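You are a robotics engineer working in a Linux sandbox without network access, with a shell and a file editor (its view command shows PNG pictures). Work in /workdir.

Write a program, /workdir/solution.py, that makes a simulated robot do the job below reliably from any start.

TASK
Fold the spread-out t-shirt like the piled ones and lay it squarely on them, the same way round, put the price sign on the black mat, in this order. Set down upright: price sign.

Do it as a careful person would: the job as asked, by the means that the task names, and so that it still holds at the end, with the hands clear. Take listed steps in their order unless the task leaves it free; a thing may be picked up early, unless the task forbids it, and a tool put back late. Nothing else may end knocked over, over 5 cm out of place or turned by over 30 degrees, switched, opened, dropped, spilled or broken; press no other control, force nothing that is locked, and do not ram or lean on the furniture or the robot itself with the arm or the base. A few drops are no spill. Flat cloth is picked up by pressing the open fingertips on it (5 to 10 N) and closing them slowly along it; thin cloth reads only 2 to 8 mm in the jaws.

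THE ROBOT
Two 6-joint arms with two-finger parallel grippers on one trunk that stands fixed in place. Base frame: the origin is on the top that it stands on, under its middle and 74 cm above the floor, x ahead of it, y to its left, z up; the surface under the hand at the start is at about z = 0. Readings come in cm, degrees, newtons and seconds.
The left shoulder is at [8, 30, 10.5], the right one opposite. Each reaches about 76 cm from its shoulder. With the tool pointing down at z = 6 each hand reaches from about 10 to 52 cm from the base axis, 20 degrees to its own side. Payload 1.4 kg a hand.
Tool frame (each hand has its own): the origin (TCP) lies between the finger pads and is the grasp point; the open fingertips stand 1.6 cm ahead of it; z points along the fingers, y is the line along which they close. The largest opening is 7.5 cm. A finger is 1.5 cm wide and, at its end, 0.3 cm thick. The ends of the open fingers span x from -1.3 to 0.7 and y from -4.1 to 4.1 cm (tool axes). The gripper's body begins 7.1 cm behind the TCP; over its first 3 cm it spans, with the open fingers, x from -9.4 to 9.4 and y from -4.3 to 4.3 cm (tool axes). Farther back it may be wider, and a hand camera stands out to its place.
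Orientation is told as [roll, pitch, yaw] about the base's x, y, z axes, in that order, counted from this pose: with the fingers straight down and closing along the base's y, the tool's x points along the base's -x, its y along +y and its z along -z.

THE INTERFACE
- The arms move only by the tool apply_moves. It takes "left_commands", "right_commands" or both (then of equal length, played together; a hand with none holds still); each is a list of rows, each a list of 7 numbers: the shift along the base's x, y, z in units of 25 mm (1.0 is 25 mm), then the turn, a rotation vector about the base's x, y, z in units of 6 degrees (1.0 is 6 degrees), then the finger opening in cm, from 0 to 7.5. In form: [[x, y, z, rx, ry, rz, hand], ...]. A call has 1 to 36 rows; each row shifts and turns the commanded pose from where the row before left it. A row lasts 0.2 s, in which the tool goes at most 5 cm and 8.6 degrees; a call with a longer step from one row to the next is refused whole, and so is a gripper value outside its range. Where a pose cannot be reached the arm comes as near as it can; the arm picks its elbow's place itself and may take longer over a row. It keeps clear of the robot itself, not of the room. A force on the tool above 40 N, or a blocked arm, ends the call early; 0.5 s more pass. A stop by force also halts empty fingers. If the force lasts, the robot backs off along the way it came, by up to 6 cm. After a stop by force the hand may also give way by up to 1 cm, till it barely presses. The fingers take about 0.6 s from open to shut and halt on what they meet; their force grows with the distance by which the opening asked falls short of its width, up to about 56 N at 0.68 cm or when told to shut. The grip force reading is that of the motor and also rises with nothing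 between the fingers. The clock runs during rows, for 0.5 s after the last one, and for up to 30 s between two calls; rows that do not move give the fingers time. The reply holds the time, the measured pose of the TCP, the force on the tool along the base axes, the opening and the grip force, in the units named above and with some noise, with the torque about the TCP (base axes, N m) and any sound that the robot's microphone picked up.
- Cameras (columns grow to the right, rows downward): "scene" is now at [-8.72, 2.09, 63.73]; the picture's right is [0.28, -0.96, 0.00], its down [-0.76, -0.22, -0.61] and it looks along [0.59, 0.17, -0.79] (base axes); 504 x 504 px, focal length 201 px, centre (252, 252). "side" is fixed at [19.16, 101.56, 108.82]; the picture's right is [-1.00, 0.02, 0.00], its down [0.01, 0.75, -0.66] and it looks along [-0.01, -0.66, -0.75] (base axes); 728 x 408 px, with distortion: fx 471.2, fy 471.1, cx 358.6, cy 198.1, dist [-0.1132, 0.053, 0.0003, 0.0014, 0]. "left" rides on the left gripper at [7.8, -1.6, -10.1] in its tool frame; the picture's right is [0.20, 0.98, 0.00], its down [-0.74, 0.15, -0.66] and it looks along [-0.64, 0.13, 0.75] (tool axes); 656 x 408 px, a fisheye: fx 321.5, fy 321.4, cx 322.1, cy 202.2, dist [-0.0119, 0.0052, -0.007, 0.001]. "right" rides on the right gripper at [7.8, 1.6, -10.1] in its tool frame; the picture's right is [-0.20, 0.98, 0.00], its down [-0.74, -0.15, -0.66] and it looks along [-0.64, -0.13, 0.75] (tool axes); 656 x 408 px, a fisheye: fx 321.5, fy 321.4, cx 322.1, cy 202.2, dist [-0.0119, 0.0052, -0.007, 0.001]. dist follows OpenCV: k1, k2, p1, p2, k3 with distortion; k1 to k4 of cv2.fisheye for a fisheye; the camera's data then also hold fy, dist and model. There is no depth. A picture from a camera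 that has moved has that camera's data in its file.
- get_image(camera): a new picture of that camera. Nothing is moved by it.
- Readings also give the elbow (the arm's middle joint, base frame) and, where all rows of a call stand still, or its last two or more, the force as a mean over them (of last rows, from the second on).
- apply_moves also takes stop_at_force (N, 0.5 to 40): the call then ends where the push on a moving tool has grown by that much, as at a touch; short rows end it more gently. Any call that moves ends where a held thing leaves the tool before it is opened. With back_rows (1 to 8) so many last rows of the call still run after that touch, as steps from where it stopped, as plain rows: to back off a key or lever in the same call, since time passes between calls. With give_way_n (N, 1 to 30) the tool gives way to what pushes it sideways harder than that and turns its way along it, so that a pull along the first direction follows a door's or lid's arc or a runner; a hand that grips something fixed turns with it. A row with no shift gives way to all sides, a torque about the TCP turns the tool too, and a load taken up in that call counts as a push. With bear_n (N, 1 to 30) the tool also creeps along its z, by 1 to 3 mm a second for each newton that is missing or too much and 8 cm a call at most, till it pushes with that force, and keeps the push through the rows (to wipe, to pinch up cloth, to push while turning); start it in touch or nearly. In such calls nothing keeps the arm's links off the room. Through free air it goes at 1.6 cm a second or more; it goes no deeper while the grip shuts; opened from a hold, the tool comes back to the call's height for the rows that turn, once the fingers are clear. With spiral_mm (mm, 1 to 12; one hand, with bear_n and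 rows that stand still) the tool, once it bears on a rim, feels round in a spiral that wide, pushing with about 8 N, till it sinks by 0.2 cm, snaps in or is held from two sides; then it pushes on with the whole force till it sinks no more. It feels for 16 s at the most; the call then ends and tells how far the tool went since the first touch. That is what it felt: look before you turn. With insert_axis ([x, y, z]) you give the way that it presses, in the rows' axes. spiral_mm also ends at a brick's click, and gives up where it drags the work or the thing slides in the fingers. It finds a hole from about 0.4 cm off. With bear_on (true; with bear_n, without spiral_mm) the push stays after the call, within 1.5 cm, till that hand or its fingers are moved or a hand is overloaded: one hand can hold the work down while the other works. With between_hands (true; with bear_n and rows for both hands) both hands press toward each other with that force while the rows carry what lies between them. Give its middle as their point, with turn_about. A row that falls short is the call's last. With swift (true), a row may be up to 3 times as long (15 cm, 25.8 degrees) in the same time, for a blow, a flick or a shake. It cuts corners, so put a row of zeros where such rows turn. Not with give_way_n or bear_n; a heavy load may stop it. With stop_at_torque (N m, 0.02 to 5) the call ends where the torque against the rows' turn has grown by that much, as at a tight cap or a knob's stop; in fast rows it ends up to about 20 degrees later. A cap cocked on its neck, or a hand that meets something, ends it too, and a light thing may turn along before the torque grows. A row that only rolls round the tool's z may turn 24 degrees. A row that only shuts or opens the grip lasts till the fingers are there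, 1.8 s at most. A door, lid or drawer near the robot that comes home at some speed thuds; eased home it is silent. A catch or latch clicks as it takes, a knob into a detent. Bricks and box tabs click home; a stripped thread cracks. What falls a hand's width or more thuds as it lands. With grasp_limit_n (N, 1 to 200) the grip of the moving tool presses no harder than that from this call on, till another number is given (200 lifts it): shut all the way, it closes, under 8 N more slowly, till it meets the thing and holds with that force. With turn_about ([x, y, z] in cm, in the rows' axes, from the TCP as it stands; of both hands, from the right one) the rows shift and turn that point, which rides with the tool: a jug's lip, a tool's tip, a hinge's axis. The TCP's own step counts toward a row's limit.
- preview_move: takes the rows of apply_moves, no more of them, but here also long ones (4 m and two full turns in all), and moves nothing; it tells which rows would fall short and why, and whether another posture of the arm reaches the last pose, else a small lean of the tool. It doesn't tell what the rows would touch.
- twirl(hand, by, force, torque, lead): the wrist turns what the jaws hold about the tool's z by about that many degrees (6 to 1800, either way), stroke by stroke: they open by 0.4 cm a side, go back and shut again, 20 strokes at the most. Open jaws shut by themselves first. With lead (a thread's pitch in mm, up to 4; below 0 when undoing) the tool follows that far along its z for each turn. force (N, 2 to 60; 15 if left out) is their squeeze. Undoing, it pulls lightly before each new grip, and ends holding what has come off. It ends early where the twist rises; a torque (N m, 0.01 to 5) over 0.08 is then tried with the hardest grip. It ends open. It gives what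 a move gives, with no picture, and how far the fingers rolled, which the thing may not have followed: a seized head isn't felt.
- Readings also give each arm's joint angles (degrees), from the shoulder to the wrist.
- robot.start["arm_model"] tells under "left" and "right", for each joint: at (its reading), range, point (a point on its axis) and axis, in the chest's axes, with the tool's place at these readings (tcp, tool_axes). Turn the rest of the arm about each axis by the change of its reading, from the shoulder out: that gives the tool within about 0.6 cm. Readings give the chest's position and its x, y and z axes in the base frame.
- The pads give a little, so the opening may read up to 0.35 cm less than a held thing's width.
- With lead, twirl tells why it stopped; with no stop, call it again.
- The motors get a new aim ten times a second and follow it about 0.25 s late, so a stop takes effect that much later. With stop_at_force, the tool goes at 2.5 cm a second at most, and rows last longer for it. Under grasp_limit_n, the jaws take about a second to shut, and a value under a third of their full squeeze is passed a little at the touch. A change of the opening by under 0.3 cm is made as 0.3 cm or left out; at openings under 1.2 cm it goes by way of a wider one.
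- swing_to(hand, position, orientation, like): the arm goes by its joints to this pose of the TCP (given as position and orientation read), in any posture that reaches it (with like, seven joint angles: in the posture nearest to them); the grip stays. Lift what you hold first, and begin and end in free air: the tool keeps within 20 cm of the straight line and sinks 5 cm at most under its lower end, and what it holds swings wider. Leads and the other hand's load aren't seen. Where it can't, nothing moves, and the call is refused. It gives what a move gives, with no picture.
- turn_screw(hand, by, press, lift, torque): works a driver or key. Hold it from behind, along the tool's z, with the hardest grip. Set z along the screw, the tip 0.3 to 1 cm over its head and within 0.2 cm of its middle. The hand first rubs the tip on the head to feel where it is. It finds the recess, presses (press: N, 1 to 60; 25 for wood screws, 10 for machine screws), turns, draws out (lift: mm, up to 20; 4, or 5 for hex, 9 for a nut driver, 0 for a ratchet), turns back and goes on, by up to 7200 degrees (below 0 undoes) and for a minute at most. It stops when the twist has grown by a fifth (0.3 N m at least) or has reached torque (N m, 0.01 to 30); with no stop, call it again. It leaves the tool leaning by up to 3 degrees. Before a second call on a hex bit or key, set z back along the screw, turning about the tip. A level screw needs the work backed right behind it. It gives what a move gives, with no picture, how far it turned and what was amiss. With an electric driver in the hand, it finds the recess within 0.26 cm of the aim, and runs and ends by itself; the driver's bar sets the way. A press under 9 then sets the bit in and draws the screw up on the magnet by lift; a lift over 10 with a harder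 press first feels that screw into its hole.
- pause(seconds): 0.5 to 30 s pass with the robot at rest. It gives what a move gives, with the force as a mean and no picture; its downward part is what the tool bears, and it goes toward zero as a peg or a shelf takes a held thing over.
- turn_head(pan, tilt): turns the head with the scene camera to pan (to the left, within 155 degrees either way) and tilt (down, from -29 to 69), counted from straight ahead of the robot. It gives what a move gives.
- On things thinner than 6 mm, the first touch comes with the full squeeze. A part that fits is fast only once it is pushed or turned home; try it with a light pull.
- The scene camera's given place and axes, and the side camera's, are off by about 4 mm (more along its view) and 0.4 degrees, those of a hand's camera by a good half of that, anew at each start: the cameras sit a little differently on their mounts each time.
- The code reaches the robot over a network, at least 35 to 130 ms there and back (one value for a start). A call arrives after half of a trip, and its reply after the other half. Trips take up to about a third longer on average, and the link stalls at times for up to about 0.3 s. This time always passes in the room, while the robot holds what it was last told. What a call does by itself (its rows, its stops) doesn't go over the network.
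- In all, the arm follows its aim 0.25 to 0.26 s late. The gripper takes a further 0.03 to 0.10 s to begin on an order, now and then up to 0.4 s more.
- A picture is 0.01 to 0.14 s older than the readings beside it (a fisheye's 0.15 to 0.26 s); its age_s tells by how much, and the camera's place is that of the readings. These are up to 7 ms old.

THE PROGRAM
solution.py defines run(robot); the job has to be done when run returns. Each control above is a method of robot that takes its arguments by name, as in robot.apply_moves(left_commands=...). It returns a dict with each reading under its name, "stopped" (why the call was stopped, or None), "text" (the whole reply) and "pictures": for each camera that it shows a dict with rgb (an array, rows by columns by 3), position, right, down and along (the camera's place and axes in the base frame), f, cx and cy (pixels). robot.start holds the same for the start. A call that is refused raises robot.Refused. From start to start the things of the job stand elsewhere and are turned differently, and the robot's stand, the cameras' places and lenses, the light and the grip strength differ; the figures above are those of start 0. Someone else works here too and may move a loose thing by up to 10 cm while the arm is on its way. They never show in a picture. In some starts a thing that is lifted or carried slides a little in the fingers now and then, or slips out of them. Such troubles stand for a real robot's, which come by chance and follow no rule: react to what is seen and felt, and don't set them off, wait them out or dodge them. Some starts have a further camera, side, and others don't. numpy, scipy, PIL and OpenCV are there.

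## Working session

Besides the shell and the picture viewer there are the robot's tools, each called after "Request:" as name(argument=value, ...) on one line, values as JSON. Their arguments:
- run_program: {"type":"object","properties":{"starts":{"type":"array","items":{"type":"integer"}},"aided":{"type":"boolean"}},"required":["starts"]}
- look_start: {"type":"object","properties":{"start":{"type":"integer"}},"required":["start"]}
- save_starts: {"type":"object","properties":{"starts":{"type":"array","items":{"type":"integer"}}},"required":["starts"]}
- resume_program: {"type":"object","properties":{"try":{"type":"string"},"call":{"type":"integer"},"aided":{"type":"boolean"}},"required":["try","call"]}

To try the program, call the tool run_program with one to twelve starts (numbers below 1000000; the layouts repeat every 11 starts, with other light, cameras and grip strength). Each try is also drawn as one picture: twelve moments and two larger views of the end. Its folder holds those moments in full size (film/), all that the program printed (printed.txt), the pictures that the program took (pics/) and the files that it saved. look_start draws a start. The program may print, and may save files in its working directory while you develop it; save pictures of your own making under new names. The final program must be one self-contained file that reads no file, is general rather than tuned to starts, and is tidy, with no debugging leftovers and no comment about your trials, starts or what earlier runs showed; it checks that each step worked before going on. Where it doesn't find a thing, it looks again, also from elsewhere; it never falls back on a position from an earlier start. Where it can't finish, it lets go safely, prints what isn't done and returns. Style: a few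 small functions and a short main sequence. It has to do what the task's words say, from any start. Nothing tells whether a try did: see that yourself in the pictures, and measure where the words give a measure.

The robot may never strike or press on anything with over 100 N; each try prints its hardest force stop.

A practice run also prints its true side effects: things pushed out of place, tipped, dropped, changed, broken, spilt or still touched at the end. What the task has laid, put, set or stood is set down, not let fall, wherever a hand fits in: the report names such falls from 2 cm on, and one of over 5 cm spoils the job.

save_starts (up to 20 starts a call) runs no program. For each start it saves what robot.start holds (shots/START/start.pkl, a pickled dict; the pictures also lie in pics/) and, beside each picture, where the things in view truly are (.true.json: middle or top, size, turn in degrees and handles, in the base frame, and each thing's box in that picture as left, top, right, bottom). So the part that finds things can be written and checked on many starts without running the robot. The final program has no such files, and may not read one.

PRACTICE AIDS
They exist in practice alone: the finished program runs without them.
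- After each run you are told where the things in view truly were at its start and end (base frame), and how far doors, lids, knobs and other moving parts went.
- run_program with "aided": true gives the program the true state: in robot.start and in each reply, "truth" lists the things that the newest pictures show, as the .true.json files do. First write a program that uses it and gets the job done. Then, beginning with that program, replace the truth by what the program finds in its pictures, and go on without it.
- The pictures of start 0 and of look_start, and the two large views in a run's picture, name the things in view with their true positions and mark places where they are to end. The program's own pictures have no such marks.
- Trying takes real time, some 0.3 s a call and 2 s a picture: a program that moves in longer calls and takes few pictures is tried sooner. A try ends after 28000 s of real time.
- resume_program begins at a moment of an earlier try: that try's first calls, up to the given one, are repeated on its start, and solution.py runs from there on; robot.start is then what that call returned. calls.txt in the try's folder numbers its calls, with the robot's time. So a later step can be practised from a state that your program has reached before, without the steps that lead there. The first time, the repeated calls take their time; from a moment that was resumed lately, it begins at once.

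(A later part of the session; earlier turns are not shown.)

```bash
cd /workdir; sed -n 1,380p main.py
```

```text
"""Fold the spread-out t-shirt, lay it on the pile, then stand the price sign on the black mat.

The shirt stays print up: its sides and then its lower half are tucked underneath. A folded shirt
needs two hands and only one reaches the pile, so the pile is slid over for the stacking and back
to its place afterwards. Lengths are in cm and angles in degrees; a pose is that of the fingertips.
"""
from contextlib import suppress
from itertools import islice, product

import cv2
import numpy as np
from scipy import ndimage
from scipy.optimize import least_squares
from scipy.spatial.transform import Rotation as Rot

TIP = 1.6  # from the TCP to the fingertips
UP = np.array([0., 0., 1.])
DOWN = Rot.from_matrix(np.diag([-1., 1., -1.]))
SIDE = {'left': 1, 'right': -1}
CELL = .25  # pictures are redrawn as plans of the table, on a grid this fine
GRID = np.stack(np.meshgrid(np.arange(-8, 66, CELL), np.arange(-46, 72, CELL), [0.], indexing='ij'), -1)[:, :, 0]
FLAT, STRIP, PACKET, PILE, STACK = (.3,), (1.,), (1., 2.), (2., 3.), (2., 6.5)  # heights that the cloth fills
SIGN_HEIGHT = 6.

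# Working places, as (point, heading), chosen for the reach of the arms.
SIDE_FOLDS, HEM_FOLD = ((31.5, 8), 65), ((28.5, 10), -3)
SIGN_HANDOVER, SIGN_ASIDE = ((20, 8), 120), ((10, 56), 80)
SIGN_LANE = (-1, -14.5), (5, -13), (16, -8)  # between the mast and the right arm's foot
PILE_HANDOVER_Y = 22


class Trouble(Exception):
    """A step did not work."""


def check(fine, what):
    if not fine:
        raise Trouble(what)


# Geometry

def way(angle):
    return np.array([np.cos(np.radians(angle)), np.sin(np.radians(angle)), 0.])


def heading(vector):
    return np.degrees(np.arctan2(vector[1], vector[0]))


def at(point, z):
    return np.array([point[0], point[1], z], float)


def apart(a, b):
    return np.hypot(a[0] - b[0], a[1] - b[1])


def tool(yaw, tilt=0., toward=None):
    """Fingers down and closing across the yaw, their tips leaning by tilt toward a heading."""
    lean = way((yaw if toward is None else toward) - 90) * np.radians(tilt)
    return Rot.from_rotvec(lean) * Rot.from_rotvec(UP * np.radians(yaw)) * DOWN


def droop(turn):
    """How far the lower of the wide-open fingertips hangs below their middle."""
    return 3.75 * abs(turn.apply([0, 1, 0])[2])


class Box:
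    """A rectangle on the table; for a shirt, u runs from collar to hem and v to the left of that."""

    def __init__(self, centre, angle, length=0., width=0.):
        self.centre, self.angle, self.length, self.width = at(centre, 0), angle, length, width
        self.u, self.v = way(angle), way(angle + 90)

    def spot(self, u, v, z=0.):
        return at(self.centre + u * self.u + v * self.v, z)

    def beyond(self, points):
        offsets = points - self.centre
        return np.maximum(abs(offsets @ self.u) - self.length / 2, abs(offsets @ self.v) - self.width / 2)

    def matches(self, other, cm, degrees):
        return apart(self.centre, other.centre) < cm and abs(self.angle - other.angle) < degrees


# Motion

class Arm:
    """The arm's reach, from its joint model, and how its true poses differ from those that it reads."""

    def __init__(self, model, chest):
        self.foot, shoulder, _, elbow, pitch, swivel, roll = np.array(model['point']) + chest
        wrist = roll + np.array(model['axis'][6]) * np.dot(swivel - roll, model['axis'][6])
        self.offset = np.array(model['tool_axes']) @ (wrist - model['tcp'] - chest) - UP * TIP
        self.upper, self.fore, self.neck = np.linalg.norm([elbow - shoulder, pitch - elbow, wrist - pitch], axis=1)
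        self.out, self.height = apart(shoulder, self.foot), shoulder[2]
        self.faults, self.shift = np.zeros(5), np.zeros(3)

    def bend(self, tip, turn, angles):
        """The pose after further turns of the wrist's roll, swivel and pitch, the shoulder and the foot."""
        wrist, along = tip + turn.apply(self.offset), turn.apply(UP)
        out = way(heading(wrist - self.foot))
        hinge = np.cross(UP, out)
        swivel = np.cross(hinge, along) / np.linalg.norm(np.cross(hinge, along))
        points = wrist, wrist, wrist - self.neck * np.cross(swivel, hinge), at(self.foot + self.out * out, self.height)
        for point, axis, angle in zip((*points, self.foot), (along, swivel, hinge, hinge, UP), angles):
            spin = Rot.from_rotvec(axis * np.radians(angle))
            tip, turn = point + spin.apply(tip - point), spin * turn
        return tip, turn

    def true(self, tip, turn):
        tip, turn = self.bend(tip, turn, self.faults)
        return tip + self.shift, turn

    def read(self, tip, turn):
        return self.bend(tip - self.shift, turn, -self.faults)

    def lean(self, tip, turn, level=False):
        """The tool leaned outward just enough to reach tip; with level, keeping both tips equally high."""
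        axis, across = np.cross(turn.apply(UP), way(heading(tip - self.foot))), turn.apply([0, 1, 0])
        if level and abs(axis @ across) > .6 * np.linalg.norm(axis):
            axis = across * (axis @ across)
        turns = Rot.from_rotvec(np.radians(np.arange(85.))[:, None] * axis / np.linalg.norm(axis)) * turn
        wrist, along = tip - self.shift + turns.apply(self.offset) - at(self.foot, self.height), turns.apply(UP)
        radius = np.hypot(wrist[:, 0], wrist[:, 1])
        slope = np.arctan2(along[:, 2], (along * wrist)[:, :2].sum(1) / radius)
        slope = np.where(slope > 2, slope - 2 * np.pi, slope)
        r, z = radius - self.out - self.neck * np.cos(slope), wrist[:, 2] - self.neck * np.sin(slope)
        span = np.hypot(r, z)
        bend = np.arccos(np.clip((span ** 2 + self.fore ** 2 - self.upper ** 2) / (2 * span * self.fore), -1, 1))
        fits = (span < self.upper + self.fore - 1) & (np.degrees(np.arctan2(z, r) - bend - slope) < 98 + self.faults[2])
        return turns[int(np.argmax(fits))]

    def facing(self, box):
        """The yaw along a box that rolls the wrist least."""
        azimuth = heading(box.centre - self.foot)
        return azimuth + (box.angle - azimuth + 90) % 180 - 90

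    def arc(self, start, end, tilt=0.):
        """Poses from start to end that swing round the arm's foot and keep the wrist within its range."""
        def polar(tip, turn):
            azimuth = heading(tip - self.foot)
            roll = (heading(turn.apply([0, 1, 0])) - azimuth + 90) % 360 - 180
            return np.array([azimuth, apart(tip, self.foot), tip[2], roll])
        between = np.linspace(polar(*start), polar(*end), 4)[1:-1]
        return [(at(self.foot + way(a) * r, z), tool(a + roll, tilt)) for a, r, z, roll in between] + [end]


def rows_through(poses, opening):
    return [[*(end - start - (after.apply(UP) - before.apply(UP)) * TIP) / 2.5,
             *np.degrees((after * before.inv()).as_rotvec()) / 6, opening]
            for (start, before), (end, after) in zip(poses, poses[1:])]


class Bot:
    """The robot, with its latest readings and the poses and openings last asked of its hands."""

    def __init__(self, robot):
        self.robot, self.now = robot, robot.start
        self.arms = {s: Arm(self.now['arm_model'][s], np.array(self.now['chest position'])) for s in SIDE}
        self.first = {s: self.reading(s) for s in SIDE}
        self.aim = dict(self.first)
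        self.grip = {s: 7.5 for s in SIDE}

    def reading(self, s):
        turn = Rot.from_euler('xyz', self.now[s + '_orientation'], degrees=True) * DOWN
        return np.array(self.now[s + '_position']) + turn.apply(UP) * TIP, turn

    def pose(self, s):
        return self.arms[s].true(*self.reading(s))

    def opening(self, s):
        return self.now[s + '_opening']

    def snap(self, camera):
        self.now = self.robot.pause(seconds=.5)
        return self.robot.get_image(camera=camera)['pictures'][camera]

    def send(self, rows, press=None, **options):
        """Plays rows, pressing down with that many newtons if asked; False if they were cut short."""
        options.update(dict(bear_n=press, insert_axis=[0, 0, -1]) if press else {})
        count = len(next(iter(rows.values())))
        for part in np.array_split(np.arange(count), -(-count // 36)):
            commands = {s + '_commands': np.array(r, float)[part].tolist() for s, r in rows.items()}
            try:
                self.now = self.robot.apply_moves(**commands, **options)
            except self.robot.Refused as refusal:
                self.now = dict(self.robot.pause(seconds=.5), stopped=repr(refusal))
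            self.grip.update({s: r[part[-1]][6] for s, r in rows.items()})
            if self.now['stopped'] or 'out of reach' in self.now['text']:
                self.aim.update({s: self.pose(s) for s in rows})
                return False
        if press:
            self.aim.update({s: (at(self.aim[s][0], self.pose(s)[0][2] - 1), self.aim[s][1]) for s in rows})
        return True

    def stay(self, hands, openings, press=None):
        self.send({s: [[0, 0, -.001, 0, 0, 0, self.grip[s] if gap is None else gap] for gap in openings]
                   for s in hands}, press)

    def touch(self, hands):
        """Lowers the hands gently until they sink no more."""
        for _ in range(4):
            heights = {s: self.pose(s)[0][2] for s in hands}
            self.stay(hands, [None] * 6, 3)
            if all(z - self.pose(s)[0][2] < .2 for s, z in heights.items()):
                return

    def leg(self, goals, openings, step):
        """Rows that take the hands together in straight lines to their goals, step cm a row at most."""
        count = 1
        while True:
            rows, ends = {}, {}
            for s, (tip, turn) in goals.items():
                start, swing = self.aim[s], (turn * self.aim[s][1].inv()).as_rotvec()
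                poses = [start]
                for k in np.arange(1, count + 1) / count:
                    point = start[0] + (tip - start[0]) * k
                    poses.append((point, self.arms[s].lean(point, Rot.from_rotvec(swing * k) * start[1])))
                rows[s], ends[s] = rows_through([self.arms[s].read(*p) for p in poses], openings[s]), poses[-1]
            every = np.concatenate(list(rows.values()))
            excess = max(np.linalg.norm(every[:, :3], axis=1).max() * 2.5 / step,
                         np.linalg.norm(every[:, 3:6], axis=1).max() * 6 / 8.5)
            if excess <= 1:
                self.aim.update(ends)
                return rows
            count = int(count * excess) + 1
            check(count < 150, 'a hand has no smooth way to its goal')

    def go(self, paths, step=4.8, press=None, exact=False, **options):
        """Moves the hands through their poses, each with an opening if given; exact makes up for sag."""
        rows, openings = {s: [] for s in paths}, dict(self.grip)
        slack = {s: (self.aim[s][0] - self.pose(s)[0]) * exact for s in paths}
        for keys in zip(*paths.values()):
            openings.update({s: key[2] for s, key in zip(paths, keys) if len(key) > 2})
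            goals = {s: (key[0] + slack[s], key[1]) for s, key in zip(paths, keys)}
            for s, new in self.leg(goals, openings, step).items():
                rows[s] += new
        return self.send(rows, press, **options)

    def route(self, s, pose, height):
        """Up to a safe height, round, and to the point that high above pose."""
        above = at(self.aim[s][0], max(height, self.aim[s][0][2])), self.aim[s][1]
        return [above] + self.arms[s].arc(above, (at(pose[0], height), pose[1]))

    def fits(self, s, tip, turn):
        """Whether the hand can come down to a pose and keep clear of the robot, by its readings and in truth."""
        arm = self.arms[s]
        if (arm.lean(tip, turn) * turn.inv()).magnitude() > np.radians(6):
            return False
        room = [(tip + .4 * way(angle) - UP * .3, turn) for angle in range(0, 360, 90)]
        poses = [arm.read(p, arm.lean(p, r)) for p, r in [self.aim[s]] + self.route(s, (tip, turn), 14) + room]
        rows = np.array(rows_through(poses + [(tip, arm.lean(tip, turn))], 7.5)).tolist()
        return 'fall short' not in self.robot.preview_move(**{s + '_commands': rows})['text']

    def draw_back(self, hands):
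        """Lifts the hands, then draws each toward its own shoulder and so away from the other arm."""
        self.go({s: [(at(tip, max(tip[2], 6)), turn), (at(tip + 5 * way(heading(self.arms[s].foot - tip)), 10), turn)]
                 for s in hands for tip, turn in [self.pose(s)]}, 4)

    def rest(self, across=None):
        """Parks the hands out to their sides; or one stretched across the table, to show what its arm hid."""
        places = {s: (-45 * k, 42) if s == across else (67 * k + 5, 29) for s, k in SIDE.items()}
        poses = {s: (self.arms[s].foot + r * way(a), tool(a)) for s, (a, r) in places.items()}
        for to_free in *SIDE, None:
            if self.go({s: self.route(s, pose, 15) for s, pose in poses.items()}):
                return
            check(to_free, 'the arms are blocked')
            self.draw_back([to_free])


# Vision

def ridden(cam, start, end):
    """A hand's camera, moved as the hand is from one pose to another."""
    spin = end[1] * start[1].inv()
    axes = {name: spin.apply(cam[name]) for name in ('right', 'down', 'along')}
    return dict(cam, position=end[0] + spin.apply(cam['position'] - start[0]), **axes)


def project(cam, points):
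    x, y, z = np.moveaxis((points - cam['position']) @ np.array([cam['right'], cam['down'], cam['along']]).T, -1, 0)
    r = np.hypot(x, y) + 1e-9
    angle = np.arctan2(r, z)
    fisheye = cam.get('model') == 'fisheye'
    scale = (angle * np.polyval([*cam['dist'][::-1], 1], angle ** 2) if fisheye else np.tan(angle)) / r
    pixels = np.stack([cam['cx'] + cam['f'] * x * scale, cam['cy'] + cam.get('fy', cam['f']) * y * scale], -1) - .5
    return np.where(angle[..., None] < 1.05, pixels, -1e3).astype('f4')


def tints(cam, z):
    """Plans of the table at height z: how much redder, bluer and lighter than the bare wood each cell is."""
    rgb = cv2.remap(cam['rgb'].astype('f4'), project(cam, GRID + UP * z), None, cv2.INTER_LINEAR,
                    borderValue=[np.nan] * 3)
    r, g, b = np.moveaxis(np.log(rgb + 10), -1, 0)
    plans = np.array([r - g, b - g, g])
    return plans - np.median(plans[:, g >= np.nanpercentile(g, 60)], 1)[:, None, None]


def blobs(mask):
    """Each patch of a plan that is a centimetre wide or more, from the smallest to the largest."""
    labels, count = ndimage.label(ndimage.binary_opening(ndimage.median_filter(mask, 3), np.ones((4, 4))))
    return sorted((labels == i + 1 for i in range(count)), key=np.sum)


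def cloths(cam, heights, region=True):
    """Footprints of the red things in a region that are seen to fill the given heights."""
    masks = [ndimage.binary_fill_holes(tints(cam, z)[:2].sum(0) > .5) for z in heights]
    return [patch for patch in blobs(np.all(masks, 0) & region) if patch.sum() * CELL ** 2 > 200]


def outline(points, angle, skip=.15):
    """The box round a garment, along its sides; the share skip at the collar end is left out of these."""
    for _ in range(4):
        u, v = points @ way(angle), points @ way(angle + 90)
        near, far = np.percentile(u, [.05, 99.5])
        cuts = np.arange(near + skip * (far - near), far - 2.5)
        sides = np.array([np.percentile(v[abs(u - cut) < 1], [0, 100]) for cut in cuts])
        middle, half = sides.mean(1), len(cuts) // 2
        change = np.degrees(np.arctan(np.median(middle[-half:] - middle[:half]) / (len(cuts) - half)))
        angle += change
    angle -= change
    right, left = np.median(sides, 0)
    far = np.median([u[abs(v - cut) < 1].max() for cut in np.arange(right + 1, left - 1)])
    return Box((near + far) / 2 * way(angle) + (right + left) / 2 * way(angle + 90), angle, far - near, left - right)


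def find_garment(cam, guess, heights, skip=.15, region=True):
    """The red garment that lies nearest to the guessed place."""
    found = [GRID[patch] for patch in cloths(cam, heights, region)]
    return found and outline(min(found, key=lambda p: apart(p.mean(0), guess.centre)), guess.angle, skip)


def find_shirt_and_pile(cam):
    shirts, piles = cloths(cam, FLAT), cloths(cam, PILE)
    if len(piles) == 2:
        shirt, pile = outline(GRID[shirts[-1]], 0, .52), outline(GRID[piles[0]], 0)
        return 1 < pile.length / pile.width < 1.5 and (shirt, pile)


def find_stack(cam, pile):
    """Where a box of the pile's size covers the most red, and how far red cloth sticks out beyond that box."""
    red = np.nan_to_num(np.min([tints(cam, z)[:2].sum(0) for z in STACK], 0)).clip(0, 1)
    patch, best, box = GRID[:121, :121] - GRID[60, 60], .3, None
    for angle in pile.angle + np.arange(-30, 31, 2):
        inside = np.clip(.7 - Box((0, 0), angle, pile.length, pile.width).beyond(patch), 0, .5)
        cover = cv2.filter2D(red, -1, inside / inside.sum(), borderType=cv2.BORDER_CONSTANT)
        if cover.max() > best:
            best, box = cover.max(), Box(GRID.reshape(-1, 3)[cover.argmax()], angle, pile.length, pile.width)
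    return box and (box, max((box.beyond(GRID[patch]).max() for patch in cloths(cam, STACK)), default=0))


def find_sign(cam, guess=None):
    """The sign's top: the brown rectangle of its size with the sharpest edges; near a guess less will do."""
    def mean(plan, part):
        return plan.take(cells[:, None] + offsets[part], mode='clip').mean(1)
    red, blue, light = plans = np.nan_to_num(tints(cam, SIGN_HEIGHT))
    brown = (light < -.1) & (red + blue > .03) & ((red + blue < .55) | (light < -1.2)) & (red - blue > -.17)
    favour = np.interp(np.linalg.norm(GRID - (guess.centre if guess else 1e3), axis=2), (3, 14), (1.6, 1))
    free = (GRID[..., 0] < 45) & (np.linalg.norm(abs(GRID) - (6, 30, 0), axis=2) > 6)
    cells = np.flatnonzero(free & ((light > -1.25) | (favour > 1.5)) & (ndimage.uniform_filter(brown * 1., 9) > .6))
    slopes, patch = np.array(np.gradient(plans, axis=(1, 2))), GRID[:41, :41] - GRID[20, 20]
    offsets = np.int32(np.round(patch @ [GRID.shape[1], 1, 0] / CELL))
    best, sign = .6, None
    for angle in range(0, 180, 3):
        u, v = way(angle), way(angle + 90)
        score = favour.take(cells) * mean(brown, (abs(patch @ u) < 3.6) & (abs(patch @ v) < 1.2)) ** 3
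        for across, along, half, span in (u, v, 4, 1.6), (v, u, 1.6, 4):
            edges = np.minimum(abs(np.tensordot(across[:2], slopes, 1)).sum(0) / .2, 1)
            for side in half, -half:
                score *= mean(edges, (abs(patch @ across - side) < CELL) & (abs(patch @ along) < span)) ** (span / 4)
        if score.max(initial=0) > best:
            best, sign = score.max(), Box(GRID.reshape(-1, 3)[cells[score.argmax()]], angle)
    return sign


def find_mat(cam):
    red, blue, light = tints(cam, .2)
```

```bash
cd /workdir; sed -n 381,800p main.py
```

```text
    for patch in (patch for limit in (.12, .2, .3) for patch in blobs((light < -.5) & (red < limit))):
        centre, size, angle = cv2.minAreaRect(np.float32(GRID[patch][:, :2]))
        if 8.8 < min(size) and max(size) < 13 and patch.sum() * CELL ** 2 > .93 * size[0] * size[1]:
            return Box(centre, angle + 90 * (size[0] < size[1]))


def look(bot, what, find, *args, across=None):
    """Finds a thing with the head camera, if need be with the arms and the head turned elsewhere."""
    pan, tilt = bot.robot.start['head pan, tilt']
    for arm, more in (across, 0), ('left', 8), ('right', -12), (None, -6):
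        bot.rest(arm)
        bot.robot.turn_head(pan=pan + more, tilt=tilt)
        found = find(bot.snap('scene'), *args)
        if found:
            return found
    raise Trouble(f'{what} is not to be seen')


# Calibration

def shirt_distances(cam):
    """The spread shirt's middle, and a plan of how far outside the shirt each cell lies."""
    for shirt in cloths(cam, FLAT)[-1:]:
        outside, inside = ndimage.distance_transform_edt(~shirt), ndimage.distance_transform_edt(shirt)
        return GRID[shirt].mean(0), ndimage.gaussian_filter((outside - inside) * CELL, 1.5)


def border_rays(cam):
    """The directions in which a camera sees red cloth border on bare wood."""
    red, blue, light = tints(cam, *FLAT)
    masks = (red > .25) & (blue > .15) & (light > -1.6), (red < .25) & (blue < .1) & (light > -.5)
    cloth, wood = (ndimage.distance_transform_edt(~ndimage.binary_opening(mask, np.ones((3, 3)))) for mask in masks)
    rays = GRID[(cloth + wood < 5) & (abs(cloth - wood) < 1.1)] + UP * FLAT - cam['position']
    return rays / np.linalg.norm(rays, axis=1, keepdims=True)


def fit_faults(arm, start, shots, distances):
    """Gives the arm the joint errors with which its camera's rays meet the shirt's outline; True if most then do."""
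    def misses(guess):
        arm.faults, arm.shift = guess[:5], guess[5:8] + start[0] - arm.bend(*start, guess[:5])[0]
        found = []
        for read, cam, rays in shots:
            true = arm.true(*read)
            eye, rays = ridden(cam, read, true)['position'], (true[1] * read[1].inv()).apply(rays)
            lengths = (FLAT - eye[2]) / np.minimum(rays[:, 2], -.02)
            cells = (eye + rays * lengths[:, None] - GRID[0, 0]).T[:2] / CELL
            gaps = ndimage.map_coordinates(distances, cells, order=1, mode='nearest') - guess[8]
            found.append(gaps * 20 / lengths * abs(rays[:, 2]))
        return np.concatenate(found)
    guess, doubt = np.zeros(9), np.array([.2] * 5 + [1] * 4)
    for cut in 3, 1.5, .7, .4:
        near = abs(misses(guess)) < cut
        guess = least_squares(lambda x: np.r_[misses(x)[near], x * doubt], guess, loss='soft_l1', f_scale=cut / 4).x
    return np.mean(abs(misses(guess)) < .3) > .5


def survey(bot, middle):
    """For each hand, its readings, camera and rays to the cloth's border from several places round the shirt."""
    shots = {s: [] for s in SIDE}
    for x, y, z in (23, 33, 20), (12, 15, 17), (28, 16, 22), (46, 17, 14), (40, 36, 12):
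        paths = {}
        for s, k in SIDE.items():
            tip = np.array([x, k * y, z])
            azimuth = heading(tip - bot.arms[s].foot)
            paths[s] = bot.route(s, (tip, tool(azimuth + np.clip(heading(middle - tip) - azimuth, -95, 95))), z)
        bot.go(paths)
        for s in SIDE:
            cam = bot.snap(s)
            shots[s].append((bot.reading(s), cam, border_rays(cam)))
    return shots


def calibrate(bot):
    """The hands lie some degrees off their readings; their cameras tell by how much."""
    for _ in range(2):
        middle, distances = look(bot, 'the shirt', shirt_distances)
        shots, agreed = survey(bot, middle), True
        for s, arm in bot.arms.items():
            aim = arm.read(*bot.aim[s])
            agreed &= fit_faults(arm, bot.first[s], shots[s], distances)
            bot.aim[s] = arm.true(*aim)
        if agreed:
            return
    raise Trouble('the cameras do not agree on where the shirt lies')


# Handling cloth

def let_go(bot, aways, opening=2.5):
    bot.go({s: [(tip + UP * .1, turn, opening), (tip + UP * .2, turn), (tip + away + UP * .5, turn),
                (tip + away + UP * 8, turn)] for s, away in aways.items() for tip, turn in [bot.aim[s]]}, 3)


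def pinch(bot, spots, opening):
    """Presses the open fingertips on the cloth and closes them along it; a hand that gets none tries again."""
    spots = {s: (tip, bot.arms[s].lean(tip + UP * 3.5, turn, True)) for s, (tip, turn) in spots.items()}
    bot.go({s: bot.route(s, spot, 12) for s, spot in spots.items()})
    for force in 6, 8, 9:
        bot.go({s: [(tip + UP * 3.5, turn, opening)] for s, (tip, turn) in spots.items()}, 3)
        bot.go({s: [(tip + UP * .8, turn)] for s, (tip, turn) in spots.items()}, 1.5, exact=True)
        bot.stay(spots, [opening] * 12, force)
        bot.stay(spots, [*np.arange(opening - .5, 1.3, -.5), 0])
        bot.stay(spots, [0] * 3)
        spots = {s: spot for s, spot in spots.items() if bot.opening(s) < .12}
        if not spots:
            return
        let_go(bot, {s: 0 for s in spots})
    raise Trouble('the fingers got no hold of the cloth')


def carry(bot, paths, step, exact=False):
    bot.go(paths, step, exact=exact)
    check(all(bot.opening(s) > .1 for s in paths), 'the shirt slipped out of the fingers')


def slide(bot, shirt, goal, holds):
    """Slides and turns the shirt, taut under lightly pressed fingertips; holds are each hand's (u, v, yaw, tilt)."""
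    def poses(share, heights):
        box = Box(shirt.centre + (goal.centre - shirt.centre) * share, shirt.angle + (goal.angle - shirt.angle) * share)
        return {s: (box.spot(u + np.sign(u) * share ** .5, v, heights[s]), tool(box.angle + yaw, tilt), 6)
                for s, (u, v, yaw, tilt) in holds.items()}
    start = poses(0, dict.fromkeys(holds, 1.))
    bot.go({s: bot.route(s, pose[:2], 12) + [(at(pose[0], 5), *pose[1:]), pose] for s, pose in start.items()})
    bot.touch(holds)
    steps = [poses(share, {s: bot.aim[s][0][2] for s in holds}) for share in np.linspace(0, 1, 9)[1:]]
    bot.go({s: [step[s] for step in steps] for s in holds}, 4, press=3)
    bot.draw_back(holds)


def bring(bot, shirt, goal, holds, *sight):
    """Slides the shirt until it is seen to lie at the goal."""
    for _ in range(3):
        slide(bot, shirt, goal, holds)
        shirt = look(bot, 'the shirt', find_garment, goal, *sight)
        if shirt.matches(goal, 2.5, 7.5):
            return shirt
    raise Trouble('the shirt does not follow the hands')


def tuck_side(bot, shirt, side, flap):
    """Lifts the shirt by a fold line at hem and shoulder and lays it down over the side that hangs from it."""
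    inward, line = -side * shirt.v, side * (shirt.width / 2 - flap)
    spots = {'left': shirt.spot(shirt.length / 2 - 3, line - .4 * side),
             'right': shirt.spot(3.8 - shirt.length / 2, line)}

    def path(*keys):
        return {s: [(at(spots[s] + inward * d + shirt.u * .4 * k, z), tool(shirt.angle, tilt, heading(inward)))
                    for d, z, tilt in keys] for s, k in SIDE.items()}
    pinch(bot, {s: (spot, tool(shirt.angle)) for s, spot in spots.items()}, 4.5)
    tilts, drag = ((22, 20, 15), 1.5) if side > 0 else ((-8, 0, 0), 2.5)
    carry(bot, path((2, 4, 0), (13.5, 17.5, tilts[0])), 3)
    carry(bot, path((10.5, 11, tilts[1]), (6 - drag, 4.5, tilts[2]), (1.25 - drag, 1.5, tilts[2])), 2)
    let_go(bot, dict.fromkeys(SIDE, -1.5 * inward))
    folded = look(bot, 'the shirt', find_garment, shirt, *((FLAT, .52) if side < 0 else (STRIP,)))
    check(abs(folded.width - shirt.width + flap) < 3, 'a side of the shirt did not fold under')
    return folded


def abreast(keys, half, ahead=0.):
    """Paths for two hands that lean together over a strip's edges, from keys of (middle point, heading)."""
    return {s: [(Box(point, angle).spot(k * ahead, k * half, point[2]), tool(angle - 90 * k, 25 + 7 * k))
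                for point, angle in keys] for s, k in SIDE.items()}


def pinch_across(bot, strip, u, z, opening):
    """Takes the strip at both edges; gives half the span at which the hands hold it taut."""
    paths = abreast([(strip.spot(u, 0, z), strip.angle)], strip.width / 2 - 1.9)
    pinch(bot, {s: path[0] for s, path in paths.items()}, opening)
    return apart(bot.pose('left')[0], bot.pose('right')[0]) / 2 + .6


def tuck_hem(bot, strip):
    """Lifts the strip by its middle, draws the hem in and lays the upper half down over it."""
    def path(*keys):
        return abreast([(strip.spot(u, 0, z), strip.angle) for u, z in keys], half)
    half = pinch_across(bot, strip, 1.5, 0, 5.5)
    carry(bot, path((.5, 4.5), (-3.5, 11.7), (-9, 11.7)), 3)
    carry(bot, path((-14, 11.7)), 3, exact=True)
    carry(bot, path((-8, 10.7), (-2, 7.35), (1, 3)), 3)
    let_go(bot, dict.fromkeys(SIDE, 1.5 * strip.u))
    packet = look(bot, 'the shirt', find_garment, Box(strip.spot(-10, 0), strip.angle), PACKET)
    check(packet.length < .7 * strip.length, 'the hem did not fold under')
    return Box(strip.spot((packet.centre - strip.centre) @ strip.u, 0), strip.angle, packet.length, strip.width)


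def stack(bot, packet, pile):
    """Draws the packet by its fold up onto the pile, whose edge combs the lower half flat."""
    u = packet.length / 2 - 2.5
    half = pinch_across(bot, packet, u, 1.5, 4.5)
    start, end = packet.spot(u, 0), pile.spot(pile.length / 2 - 2.6, -1)
    ahead = (bot.pose('left')[0] - bot.pose('right')[0]) @ packet.u / 2 - .25
    keys = [(at(start, 8.5), packet.angle), (at(start + (end - start) * .75, 8.5), pile.angle)]
    carry(bot, abreast(keys, half, ahead), 2)
    carry(bot, abreast([(at(end, z), pile.angle) for z in (8.2, 6.5)], half, ahead), 2, exact=1 - UP)
    let_go(bot, dict.fromkeys(SIDE, 1.5 * pile.u))
    stacked, overhang = look(bot, 'the pile', find_stack, pile)
    check(overhang < 5, 'the shirt is not square on the pile')
    return stacked


def push_path(bot, s, pile, goal, side, tilt):
    """Poses behind one side of the pile (1 for its left) that steer it along a smooth curve to the goal."""
    chord, arm = goal.centre - pile.centre, bot.arms[s]
    t = np.linspace(0, 1, int(np.linalg.norm(chord) / 4) + 2)[:, None]
    first, last = (-side * box.v * np.linalg.norm(chord) for box in (pile, goal))
    points = pile.centre + t ** 2 * (3 - 2 * t) * chord + t * (1 - t) * ((1 - t) * first - t * last)
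    courses = 6 * t * (1 - t) * chord + (1 - t) * (1 - 3 * t) * first - t * (2 - 3 * t) * last
    keys = [(points[0], courses[0], gap) for gap in (5.5, 3.5)] + [(*key, 1.4) for key in zip(points, courses)]
    for point, course, gap in keys:
        angle = heading(course)
        tip = at(point - way(angle) * (pile.width / 2 + gap), .8)
        spare = UP + .8 * way(heading(tip - arm.foot))
        yield tip, arm.lean(tip + spare, tool(angle + 90 + 90 * SIDE[s], tilt, angle), True)


def push(bot, s, pile, goal, side, tilt=0.):
    """Feels for the table beside the pile, then pushes the pile by its foot with the open fingertips."""
    (tip, turn), *path = push_path(bot, s, pile, goal, side, tilt)
    bot.go({s: bot.route(s, (tip, turn), 14) + [(at(tip, 5), turn, 7.5)]})
    bot.go({s: [(at(tip, 2.7), turn)]}, 1.5, exact=1 - UP)
    bot.touch([s])
    height, stops = bot.aim[s][0][2] + .8 - droop(turn), 0
    for tip, turn in path:
        bot.go({s: [(at(tip, height + droop(turn) + .4 * stops), turn)]}, 1.3, exact=1 - UP)
        stops += bool(bot.now['stopped'])
        if stops > 2:
            break
    tip, turn = bot.aim[s]
    bot.go({s: [(at(tip + side * goal.v * 4, z), turn) for z in (3, 14)]}, 4)


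# The sign

def sign_grips(bot, sign):
    """The ways to take the sign by its faces that keep a hand clear of the robot, the best first."""
    for u, s, z, v, tilt in product((0, 1.3, -1.3, 2.6, -2.6), SIDE, (2, 3.5), (0, .9, -.9), (0, 20, 35)):
        yaw = bot.arms[s].facing(sign)
        pose = Box(sign.centre, yaw).spot(u, v, z), tool(yaw, tilt)
        if bot.fits(s, *pose):
            yield s, pose, u, tilt


def take_sign(bot, s, sign, tip, turn, unseen):
    """Comes down on the sign and shuts the hand; unless told to go unseen, its camera must see the sign there."""
    bot.go({s: [key + (7.5,) for key in bot.route(s, (tip, turn), 14)]})
    bot.go({s: [(at(tip, SIGN_HEIGHT + 2), turn)]}, 1.5)
    cam = bot.snap(s)
    seen = find_sign(ridden(cam, bot.reading(s), bot.pose(s)), sign)
    if seen and apart(seen.centre, sign.centre) < 2.5:
        tip = tip + sign.v * np.clip((seen.centre - sign.centre) @ sign.v, -1, 1)
    elif not unseen:
        return False
    for _ in range(2):
        if bot.pose(s)[0][2] > tip[2] + .6 and not bot.go({s: [(tip, turn)]}, 1, exact=True, stop_at_force=12):
            break
    if bot.pose(s)[0][2] < SIGN_HEIGHT - 1.5:
        bot.go({s: [(*bot.aim[s], 0)] * 4})
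    return 2 < bot.opening(s) < 4.2


def carry_sign(bot, s, u, tilt, goal):
    """Carries the sign low to the handover, in the left hand on to the goal, and sets it down by touch."""
    arm, tip, turn = bot.arms[s], bot.pose(s)[0], bot.aim[s][1]
    gates = [gate for gate in SIGN_LANE if gate[0] > tip[0] + 2 and tip[1] < 0]
    path = [(at(point, tip[2] + 3), turn) for point in [tip] + gates]
    for box in [Box(*SIGN_HANDOVER)] * int(tip[1] < 0) + [goal] * (s == 'left'):
        yaw = arm.facing(box)
        path += arm.arc(path[-1], (at(box.centre + u * way(yaw), tip[2] + 3), tool(yaw, tilt)), tilt)
    bot.go({s: path}, 2)
    if bot.opening(s) > 2:
        bot.go({s: [(at(bot.aim[s][0], tip[2] + 1), bot.aim[s][1])]}, 1)
        bot.touch([s])


def move_sign(bot, guess, goal, done):
    """Carries the sign toward the goal until it is seen standing at a place that will do."""
    before, misses = None, 0
    for _ in range(10):
        sign = look(bot, 'the upright sign', find_sign, guess, across='left')
        if done(sign.centre):
            return sign
        misses = misses + 1 if before and apart(sign.centre, before.centre) < 1.5 else 0
        bot.rest()
        grips = list(islice(sign_grips(bot, sign), max(misses, 1)))
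        check(grips, 'the sign stands where no hand fits')
        before, (s, pose, u, tilt) = sign, grips[-1]
        if take_sign(bot, s, sign, *pose, misses):
            carry_sign(bot, s, u, tilt, goal)
        tip, turn = bot.pose(s)
        bot.go({s: [(tip, turn, gap) for gap in (5, 7.5, 7.5)] + [(at(tip, 14), turn)]}, 2)
        guess = Box(tip, 0)
    raise Trouble('the sign did not get to its place')


# The job

def fold_shirt(bot, shirt, width):
    """Side folds with the shirt aslant, where the arms don't cross; then the hem, with it straight ahead."""
    shirt = bring(bot, shirt, Box(*SIDE_FOLDS), {'left': (12, 10, 0, 0), 'right': (-14, -11, 0, 0)}, FLAT, .52)
    flap = (shirt.width - width - .1) / 2
    strip = tuck_side(bot, tuck_side(bot, shirt, -1, flap), 1, flap)
    strip = bring(bot, strip, Box(*HEM_FOLD), {'left': (16, 0, 0, 0), 'right': (-14, 0, 90, 25)}, STRIP)
    return tuck_hem(bot, strip)


def fetch_pile(bot, pile, packet):
    """Slides the pile into line with the packet, just beyond its fold."""
    goal = Box(packet.spot((packet.length + pile.length) / 2 + 2, 0), packet.angle - 3.5)
    for _ in range(3):
        push(bot, 'left', pile, goal, 1)
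        past_packet = (GRID - goal.spot(2 - pile.length / 2, 0)) @ goal.u > 0
        seen = look(bot, 'the pile', find_garment, goal, PILE, 0, past_packet)
        pile = Box(seen.spot((seen.length - pile.length) / 2, 0), seen.angle, pile.length, pile.width)
        short = (pile.centre - goal.centre) @ goal.v
        if short < 1.5:
            return pile
        if short < 12:
            goal = Box(pile.spot(0, -short), pile.angle)
    raise Trouble('the pile does not slide')


def return_pile(bot, pile, home):
    """Slides the pile back: with the right hand until the left can get behind it, then with the left."""
    goal = Box(home.spot(1, -.8), home.angle)
    for _ in range(4):
        if pile.centre[1] < PILE_HANDOVER_Y - 5:
            push(bot, 'right', pile, Box(((2 * pile.centre + home.centre)[0] / 3, PILE_HANDOVER_Y), home.angle), -1, 25)
        else:
            push(bot, 'left', pile, goal, -1)
        seen, _ = look(bot, 'the pile', find_stack, home)
        pile = Box(seen.centre, home.angle + np.clip(seen.angle - home.angle, -6, 6), pile.length, pile.width)
        if (goal.centre - pile.centre) @ goal.v < 2.2:
            break
    check(seen.matches(home, 5, 25), 'the pile is not back in its place')


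def do_job(bot, to_do):
    calibrate(bot)
    sign = move_sign(bot, None, Box(*SIGN_ASIDE), lambda place: apart(place, SIDE_FOLDS[0]) > 33)
    shirt, pile = look(bot, 'the shirt or the pile', find_shirt_and_pile)
    packet = fold_shirt(bot, shirt, pile.width)
    to_do.remove('fold the shirt')

    home = look(bot, 'the pile', find_garment, pile, PILE)
    pile = fetch_pile(bot, home, packet)
    stack(bot, packet, pile)
    return_pile(bot, pile, home)
    to_do.remove('lay it on the pile')

    mat = look(bot, 'the black mat', find_mat, across='left')
    move_sign(bot, sign, mat, lambda place: apart(place, mat.centre) < 2.2)
    to_do.remove('put the sign on the mat')
    bot.rest()


def run(robot):
    bot = Bot(robot)
    to_do = ['fold the shirt', 'lay it on the pile', 'put the sign on the mat']
    try:
        do_job(bot, to_do)
    except (Trouble, robot.Refused) as trouble:
        print(f'Stopped: {trouble}. Not done: {", ".join(to_do) or "park the arms"}.')
        with suppress(Trouble, robot.Refused):
            let_go(bot, dict.fromkeys(SIDE, 0), 7.5)
            bot.rest()
```

```bash
cd /workdir; sed -n 160,186p runs/040_start105/log.txt | cut -c1-260; echo; grep -n -B6 -A6 "REFUSED" runs/040_start103/log.txt | cut -c1-260; echo; grep -n -B4 -A6 "held thing" runs/040_start109/log.txt | cut -c1-260
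```

```text
#141 294s push<return_pile |r [48.3 -2.   0.5] k-1 t25 F[-8 -4 -1] g7.48
#142 295s push<return_pile |r [48.7  0.3  0.5] k-1 t25 F[-9 -6  0] g7.48
#143 297s push<return_pile |r [50.3  3.5  1. ] k-6 t28 F[-8 -7 -1] g7.48
#144 298s push<return_pile |r [49.7  8.3  1.2] k-9 t30 F[-4 -6  1] g7.48
#145 299s push<return_pile |r [48.7 11.4  1.4] k-4 t38 F[ 2 -3 10] g7.48
#146 301s push<return_pile |r [47.9  8.8 12.6] k-4 t42 F[4 2 0] g7.48
#147 306s rest<look<look |l [15.3 57.7 14.6] k0 t1 F[1 2 1] g2.46 |r [ 19.7 -56.1  14.2] k-1 t1 F[ 2 -4  1] g7.48
#150 pic scene
    T shirt [[38.7, 12.4, 5.5], [58.6, 12.6, 6.6], [59.2, 29.6, 5.6], [37.9, 31.4, 5.4]] 7.4 own [[40.0, 17.7, 5.2], [41.1, 24.0, 5.0], [43.8, 18.1, 5.3], [45.8, 23.7, 5.0]] neck [37.1, 22.1, 4.3]
    T price  [1.7, -17.4, 3.0] -119.0 0
  SEEN the pile (<[48.2 21.2] a=-0.1 22.6x17.8>, np.float64(1.211390904611486))
#151 314s push<return_pile |l [48.5  6.5  5. ] k3 t4 F[-4  2 -2] g7.46
#152 316s push<return_pile |l [47.9  7.   2. ] k1 t1 F[ 8 -6  1] g7.46
#153 317s touch<push<return_pile |l [47.7  7.1  0.5] k1 t1 F[10 -7  4] g7.46
#154 319s touch<push<return_pile |l [47.7  7.1  0.5] k1 t1 F[ 8 -7  4] g7.46
#155 320s push<return_pile |l [49.1  8.5  1.8] k2 t2 F[-9  3  0] g7.46
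#156 322s push<return_pile |l [48.1  9.3  0.5] k-1 t1 F[-2  2  0] g7.46 STOP stopped in row 3 (left hand): the force on the tool passed its limit at 40 N (the readings are from after the stop); the commanded pose is now the measured one time_s: 321.5 left_posi
#157 323s push<return_pile |l [48.9 13.   0.5] k-0 t3 F[ 9 -8  6] g7.46
#158 325s push<return_pile |l [49.1 18.9  0.4] k0 t3 F[ 7 -6  4] g7.46
#159 326s push<return_pile |l [48.9 22.2  0.4] k-0 t2 F[ 8 -4  2] g7.44
#160 328s push<return_pile |l [48.4 26.7  0.4] k-0 t3 F[ 7 -4  2] g7.46
#161 329s push<return_pile |l [47.7 30.1  0.4] k-0 t3 F[ 8 -3  1] g7.46
#162 330s push<return_pile |l [47.  34.1  0.4] k-0 t3 F[ 6 -5  6] g7.46
#163 332s push<return_pile |l [46.4 37.7  0.4] k0 t3 F[ 8 -4  4] g7.44
#164 333s push<return_pile |l [45.5 41.3  0.5] k1 t3 F[ 7 -2  1] g7.44
#165 335s push<return_pile |l [45.4 38.9 13.4] k3 t3 F[ 1  0 -3] g7.46
#166 340s rest<look<look |l [14.9 58.1 14.7] k1 t1 F[2 7 2] g7.46 |r [ 19.6 -56.   14.2] k-1 t1 F[0 0 1] g7.48

112-    T folded [43.1, 52.9, 1.0] 89.0 0
113-  SEEN the shirt <[30.1  9.6] a=-2.1 43.0x16.8>
114-#101 223s pinch<pinch_across<tuck_hem |l [31.9 16.5 10.5] k-2 t30 F[5 0 2] g6.00 |r [31.1  1.9 11.4] k1 t16 F[-3 -4 -3] g6.00
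115-#102 224s pinch<pinch_across<tuck_hem |l [31.4 16.3  2.7] k-1 t31 F[0 1 2] g5.50 |r [31.2  2.2  4.2] k0 t17 F[-1  0  2] g5.50
116-#103 225s pinch<pinch_across<tuck_hem |l [32.7 15.7  1.3] k1 t32 F[1 1 5] g5.50 |r [31.9  3.4  0.9] k-1 t18 F[0 1 2] g5.50
117-#104 228s pinch<pinch_across<tuck_hem |l [32.8 15.6  1.2] k1 t32 F[0 1 8] g5.50 |r [32.   3.7  0.3] k-1 t19 F[ 0 -1  9] g5.50
118:REFUSED the controller broke the call off; the robot may have moved
119-#106 253s pinch<pinch_across<tuck_hem |l [33.4 15.   1.3] k2 t34 F[0 0 1] g0.70 |r [32.2  4.4  0.5] k-1 t21 F[0 0 3] g0.62
120-#107 255s tuck_hem |l [22.1 15.4 12.2] k1 t33 F[2 1 2] g0.70 |r [20.7  3.9 10.9] k1 t17 F[3 6 2] g0.62
121-#108 256s tuck_hem |l [16.3 15.9 11.9] k2 t34 F[2 0 3] g0.70 |r [15.9  4.4 11.7] k1 t17 F[2 6 2] g0.62
122-#109 259s tuck_hem |l [30.8 15.8  3.1] k-1 t30 F[-3  0  0] g0.70 |r [30.7  3.4  3.7] k-0 t18 F[0 1 3] g0.62
123-#110 260s let_go<tuck_hem |l [33.4 15.3 10.3] k0 t31 F[ 0 -1 -3] g2.50 |r [32.7  3.8 11. ] k-1 t19 F[-4 -4 -2] g2.52
124-#111 266s rest<look<look |l [14.6 57.3 14.9] k0 t4 F[-2 -6 -4] g2.50 |r [ 19.4 -55.5  14.7] k0 t1 F[0 0 0] g2.52

140-#122 212s pinch<pinch_across<stack |l [31.2 16.8 11.7] k-2 t30 F[4 0 2] g7.49 |r [29.8  3.4 11.2] k0 t17 F[-5 -6 -4] g2.51
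141-#123 213s pinch<pinch_across<stack |l [31.  16.6  5.3] k-1 t31 F[0 1 3] g4.48 |r [30.   3.9  4.9] k-1 t18 F[ 0 -1  2] g4.48
142-#124 215s pinch<pinch_across<stack |l [31.1 16.5  2.4] k-0 t31 F[0 0 2] g4.48 |r [30.2  4.3  2.5] k-1 t18 F[0 0 2] g4.48
143-#125 218s pinch<pinch_across<stack |l [31.2 16.3  1.8] k0 t32 F[0 2 8] g4.52 |r [30.2  4.5  1.5] k-1 t19 F[0 0 9] g4.48
144:#126 221s pinch<pinch_across<stack |l [31.3 16.   1.6] k1 t33 F[1 1 2] g1.41 |r [30.   4.8  1.5] k-0 t20 F[ 0 -1  2] g1.44 STOP stopped in row 6 (right hand): the held thing left the tool; the commanded pose is now the measured one time_s: 220.7 left_posit
145-#127 227s pinch<pinch_across<stack |l [31.4 15.8  1.7] k1 t33 F[0 0 1] g0.46 |r [30.1  4.8  1.6] k-0 t20 F[ 0 -1  2] g0.68
146-#128 230s stack<stack |l [49.8 14.   9. ] k1 t32 F[-10   0  -2] g0.46 |r [48.6  2.2  9.2] k-9 t28 F[-2 -1  0] g0.68
147-#129 232s stack<stack |l [55.7 14.1  6.9] k4 t33 F[-10   0  -3] g0.46 |r [55.5  2.1  7.5] k-17 t36 F[0 1 3] g0.68
148-#130 234s let_go<stack<stack |l [57.7 14.  13.9] k14 t39 F[ 4 -1  2] g2.47 |r [57.3  1.6 12.6] k-22 t43 F[-1 -1 -2] g2.47
149-#131 239s rest<look<look |l [14.9 58.  14.7] k1 t1 F[1 6 2] g2.47 |r [ 19.7 -56.   14.5] k-0 t4 F[ 3 -4  2] g2.47
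150-#134 pic scene
```

```bash
cd /workdir; cat tmp/fin.py; echo ------; cat tmp/dr.py; echo -----; cat tmp/ends.py; python3 tmp/ends.py 040 0 12
```

```text
import sys; sys.path.insert(0,'tmp')
from tr import *
for r in sys.argv[1:]:
    for d in sorted(glob.glob(f'runs/{r}_start*')):
        txt=open(d+'/log.txt').read()
        S=stages(d)
        flags=re.findall(r'^#\d+ \d+s (\S+).*STOP (.{0,60})',txt,re.M)+re.findall(r'REFUSED.*|Stopped.*',txt)
        jaws=[l for l in txt.split('\n') if re.match(r'#\d+ \d+s pinch',l)]
        g=[re.findall(r' g(\d\.\d+)',l) for l in jaws]; g=['/'.join(x[1:] for x in b) for a,b in zip(g,g[1:]) if float(a[0])<1.2 and float(b[0])<1.2]
        if 'return_pile' not in S: print(d[5:],flags); continue
        R=S['return_pile']; F=sorted(R['F'],key=lambda f:-f[2])
        if len(F)<2: print(d,'no truth',flags); continue
        top,low=F; a=np.radians(top[3]-90); U=np.array([np.cos(a),np.sin(a)]); V=np.array([-U[1],U[0]])
        c=order(R['c'])[:,:2]-top[:2]; n=R['neck'][:2]-top[:2]
        print(d[5:].replace('start','').ljust(7),'v',c@V,'u',c@U,'neck %.1f %.1f'%(n@U,n@V),'top %.1f'%R['top'],'hem',(R['own'][:2,:2]-top[:2])@U,'top-low',top[:2]-low[:2],'%.0f'%(top[3]-low[3]),*g,flags or '')
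------
import sys; sys.path.insert(0,'tmp')
from tr import *
rows=[]
for r in sys.argv[1:]:
    for d in sorted(glob.glob(f'runs/{r}_start*')):
        txt=open(d+'/log.txt').read(); S=stages(d)
        if 'return_pile' not in S: continue
        R=S['return_pile']; F=sorted(R['F'],key=lambda f:-f[2])
        if len(F)<2: continue
        top,low=F
        L=[l for l in txt.split('\n') if re.match(r'#\d+ \d+s stack<stack',l)]
        z=[[float(p.split()[2]) for p in re.findall(r'\|. \[([^\]]*)\]',l)] for l in L]
        tz=[[float(p.split()[2]) for p in re.findall(r'\|. \[([^\]]*)\]',l)] for l in txt.split('\n') if re.match(r'#\d+ \d+s pinch<pinch_across<tuck_hem',l)][-1]
        a=np.radians(top[3]-90); U=np.array([np.cos(a),np.sin(a)]); V=np.array([-U[1],U[0]])
        c=order(R['c'])[:,:2]-top[:2]; n=R['neck'][:2]-top[:2]
        pl=S['fetch_pile']['seen']; st=S['stack']['seen']
        print(d[5:].ljust(12),'shift %.1f'%(top[0]-low[0]-1.1),'z',z,'table',tz,'mid u %.1f v near %.1f far %.1f'%((c@U).mean(),(c@V)[:2].mean(),(c@V)[2:].mean()),'len %.1f'%((c@U)[2:].mean()-(c@U)[:2].mean()),'neck',n@U.round(1).T,'packet %.1f'%S['tuck_hem']['seen'][3],'pile',pl[[0,2]])
        rows.append([top[0]-low[0]-1.1,(c@U).mean(),(c@V)[:2].mean(),(c@V)[2:].mean(),n@U,n@V,(c@U)[2:].mean(),(c@V)[1]-(c@V)[0],(c@V)[3]-(c@V)[2]])
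    print(np.mean(rows,0).round(2),np.std(rows,0).round(2)); rows=[]
-----
"""ends.py RUN: plan views right after stacking and at the end, with a pile-sized box and the box 1.5 cm bigger"""
import sys,glob; sys.path.insert(0,'.')
from tools import loadpic,ortho,np,cv2
import main as M
S=8; cols=[]
for d in sorted(glob.glob(f'runs/{sys.argv[1]}_start*'))[int(sys.argv[2]):int(sys.argv[3])]:
    ps=sorted(glob.glob(d+'/pics/*scene.png'))[1:]
    cams=[loadpic(p) for p in ps]
    for c in cams:
        for k in('position','right','down','along'): c[k]=np.array(c[k])
    at=[any(M.apart(M.GRID[p].mean(0),(44,52))<8 for p in M.cloths(c,M.PILE)) for c in cams]
    k=next(i for i in range(5,len(cams)) if not at[i] and len(M.cloths(cams[i],M.STACK))==1 and not any(M.GRID[p].mean(0)[0]<38 for p in M.cloths(cams[i],M.PACKET)))
    pile=M.find_garment(cams[k-1],M.Box((47,10),-2),M.PILE,0,M.GRID[...,0]>36)
    col=[]
    for c,z,box in (cams[k],5.3,M.Box(pile.spot((pile.length-22.2)/2,0),pile.angle)),(cams[-1],5.3,None):
        b=box or M.find_stack(c,M.Box((44,52),0,22.2,17.5))[0]
        x,y=b.centre[:2]
        im=ortho(c,z=z,x=(x-16,x+16),y=(y-14,y+14),s=S,grid=False)[:32*S-2,:28*S-2]
        im=cv2.convertScaleAbs(im,alpha=1.3)
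        for g,colr in (0,(255,255,0)),(1.5,(0,255,0)):
            for su,sv in (1,1),(1,-1),(-1,1),(-1,-1):
                P=[b.spot(su*(11.45+g-a),sv*(9.45+g-e)) for a,e in((3,0),(0,0),(0,3))]
                cv2.polylines(im,[np.int32([[(y+14-p[1])*S,(x+16-p[0])*S] for p in P])],False,colr,1)
        cv2.putText(im,d.split('start')[1],(3,14),0,.5,(0,0,0),1); col.append(np.ascontiguousarray(im))
    cols.append(np.vstack(col))
cv2.imwrite('tmp/z.png',np.vstack([np.hstack(cols[i:i+6]) for i in range(0,len(cols),6)]))
```

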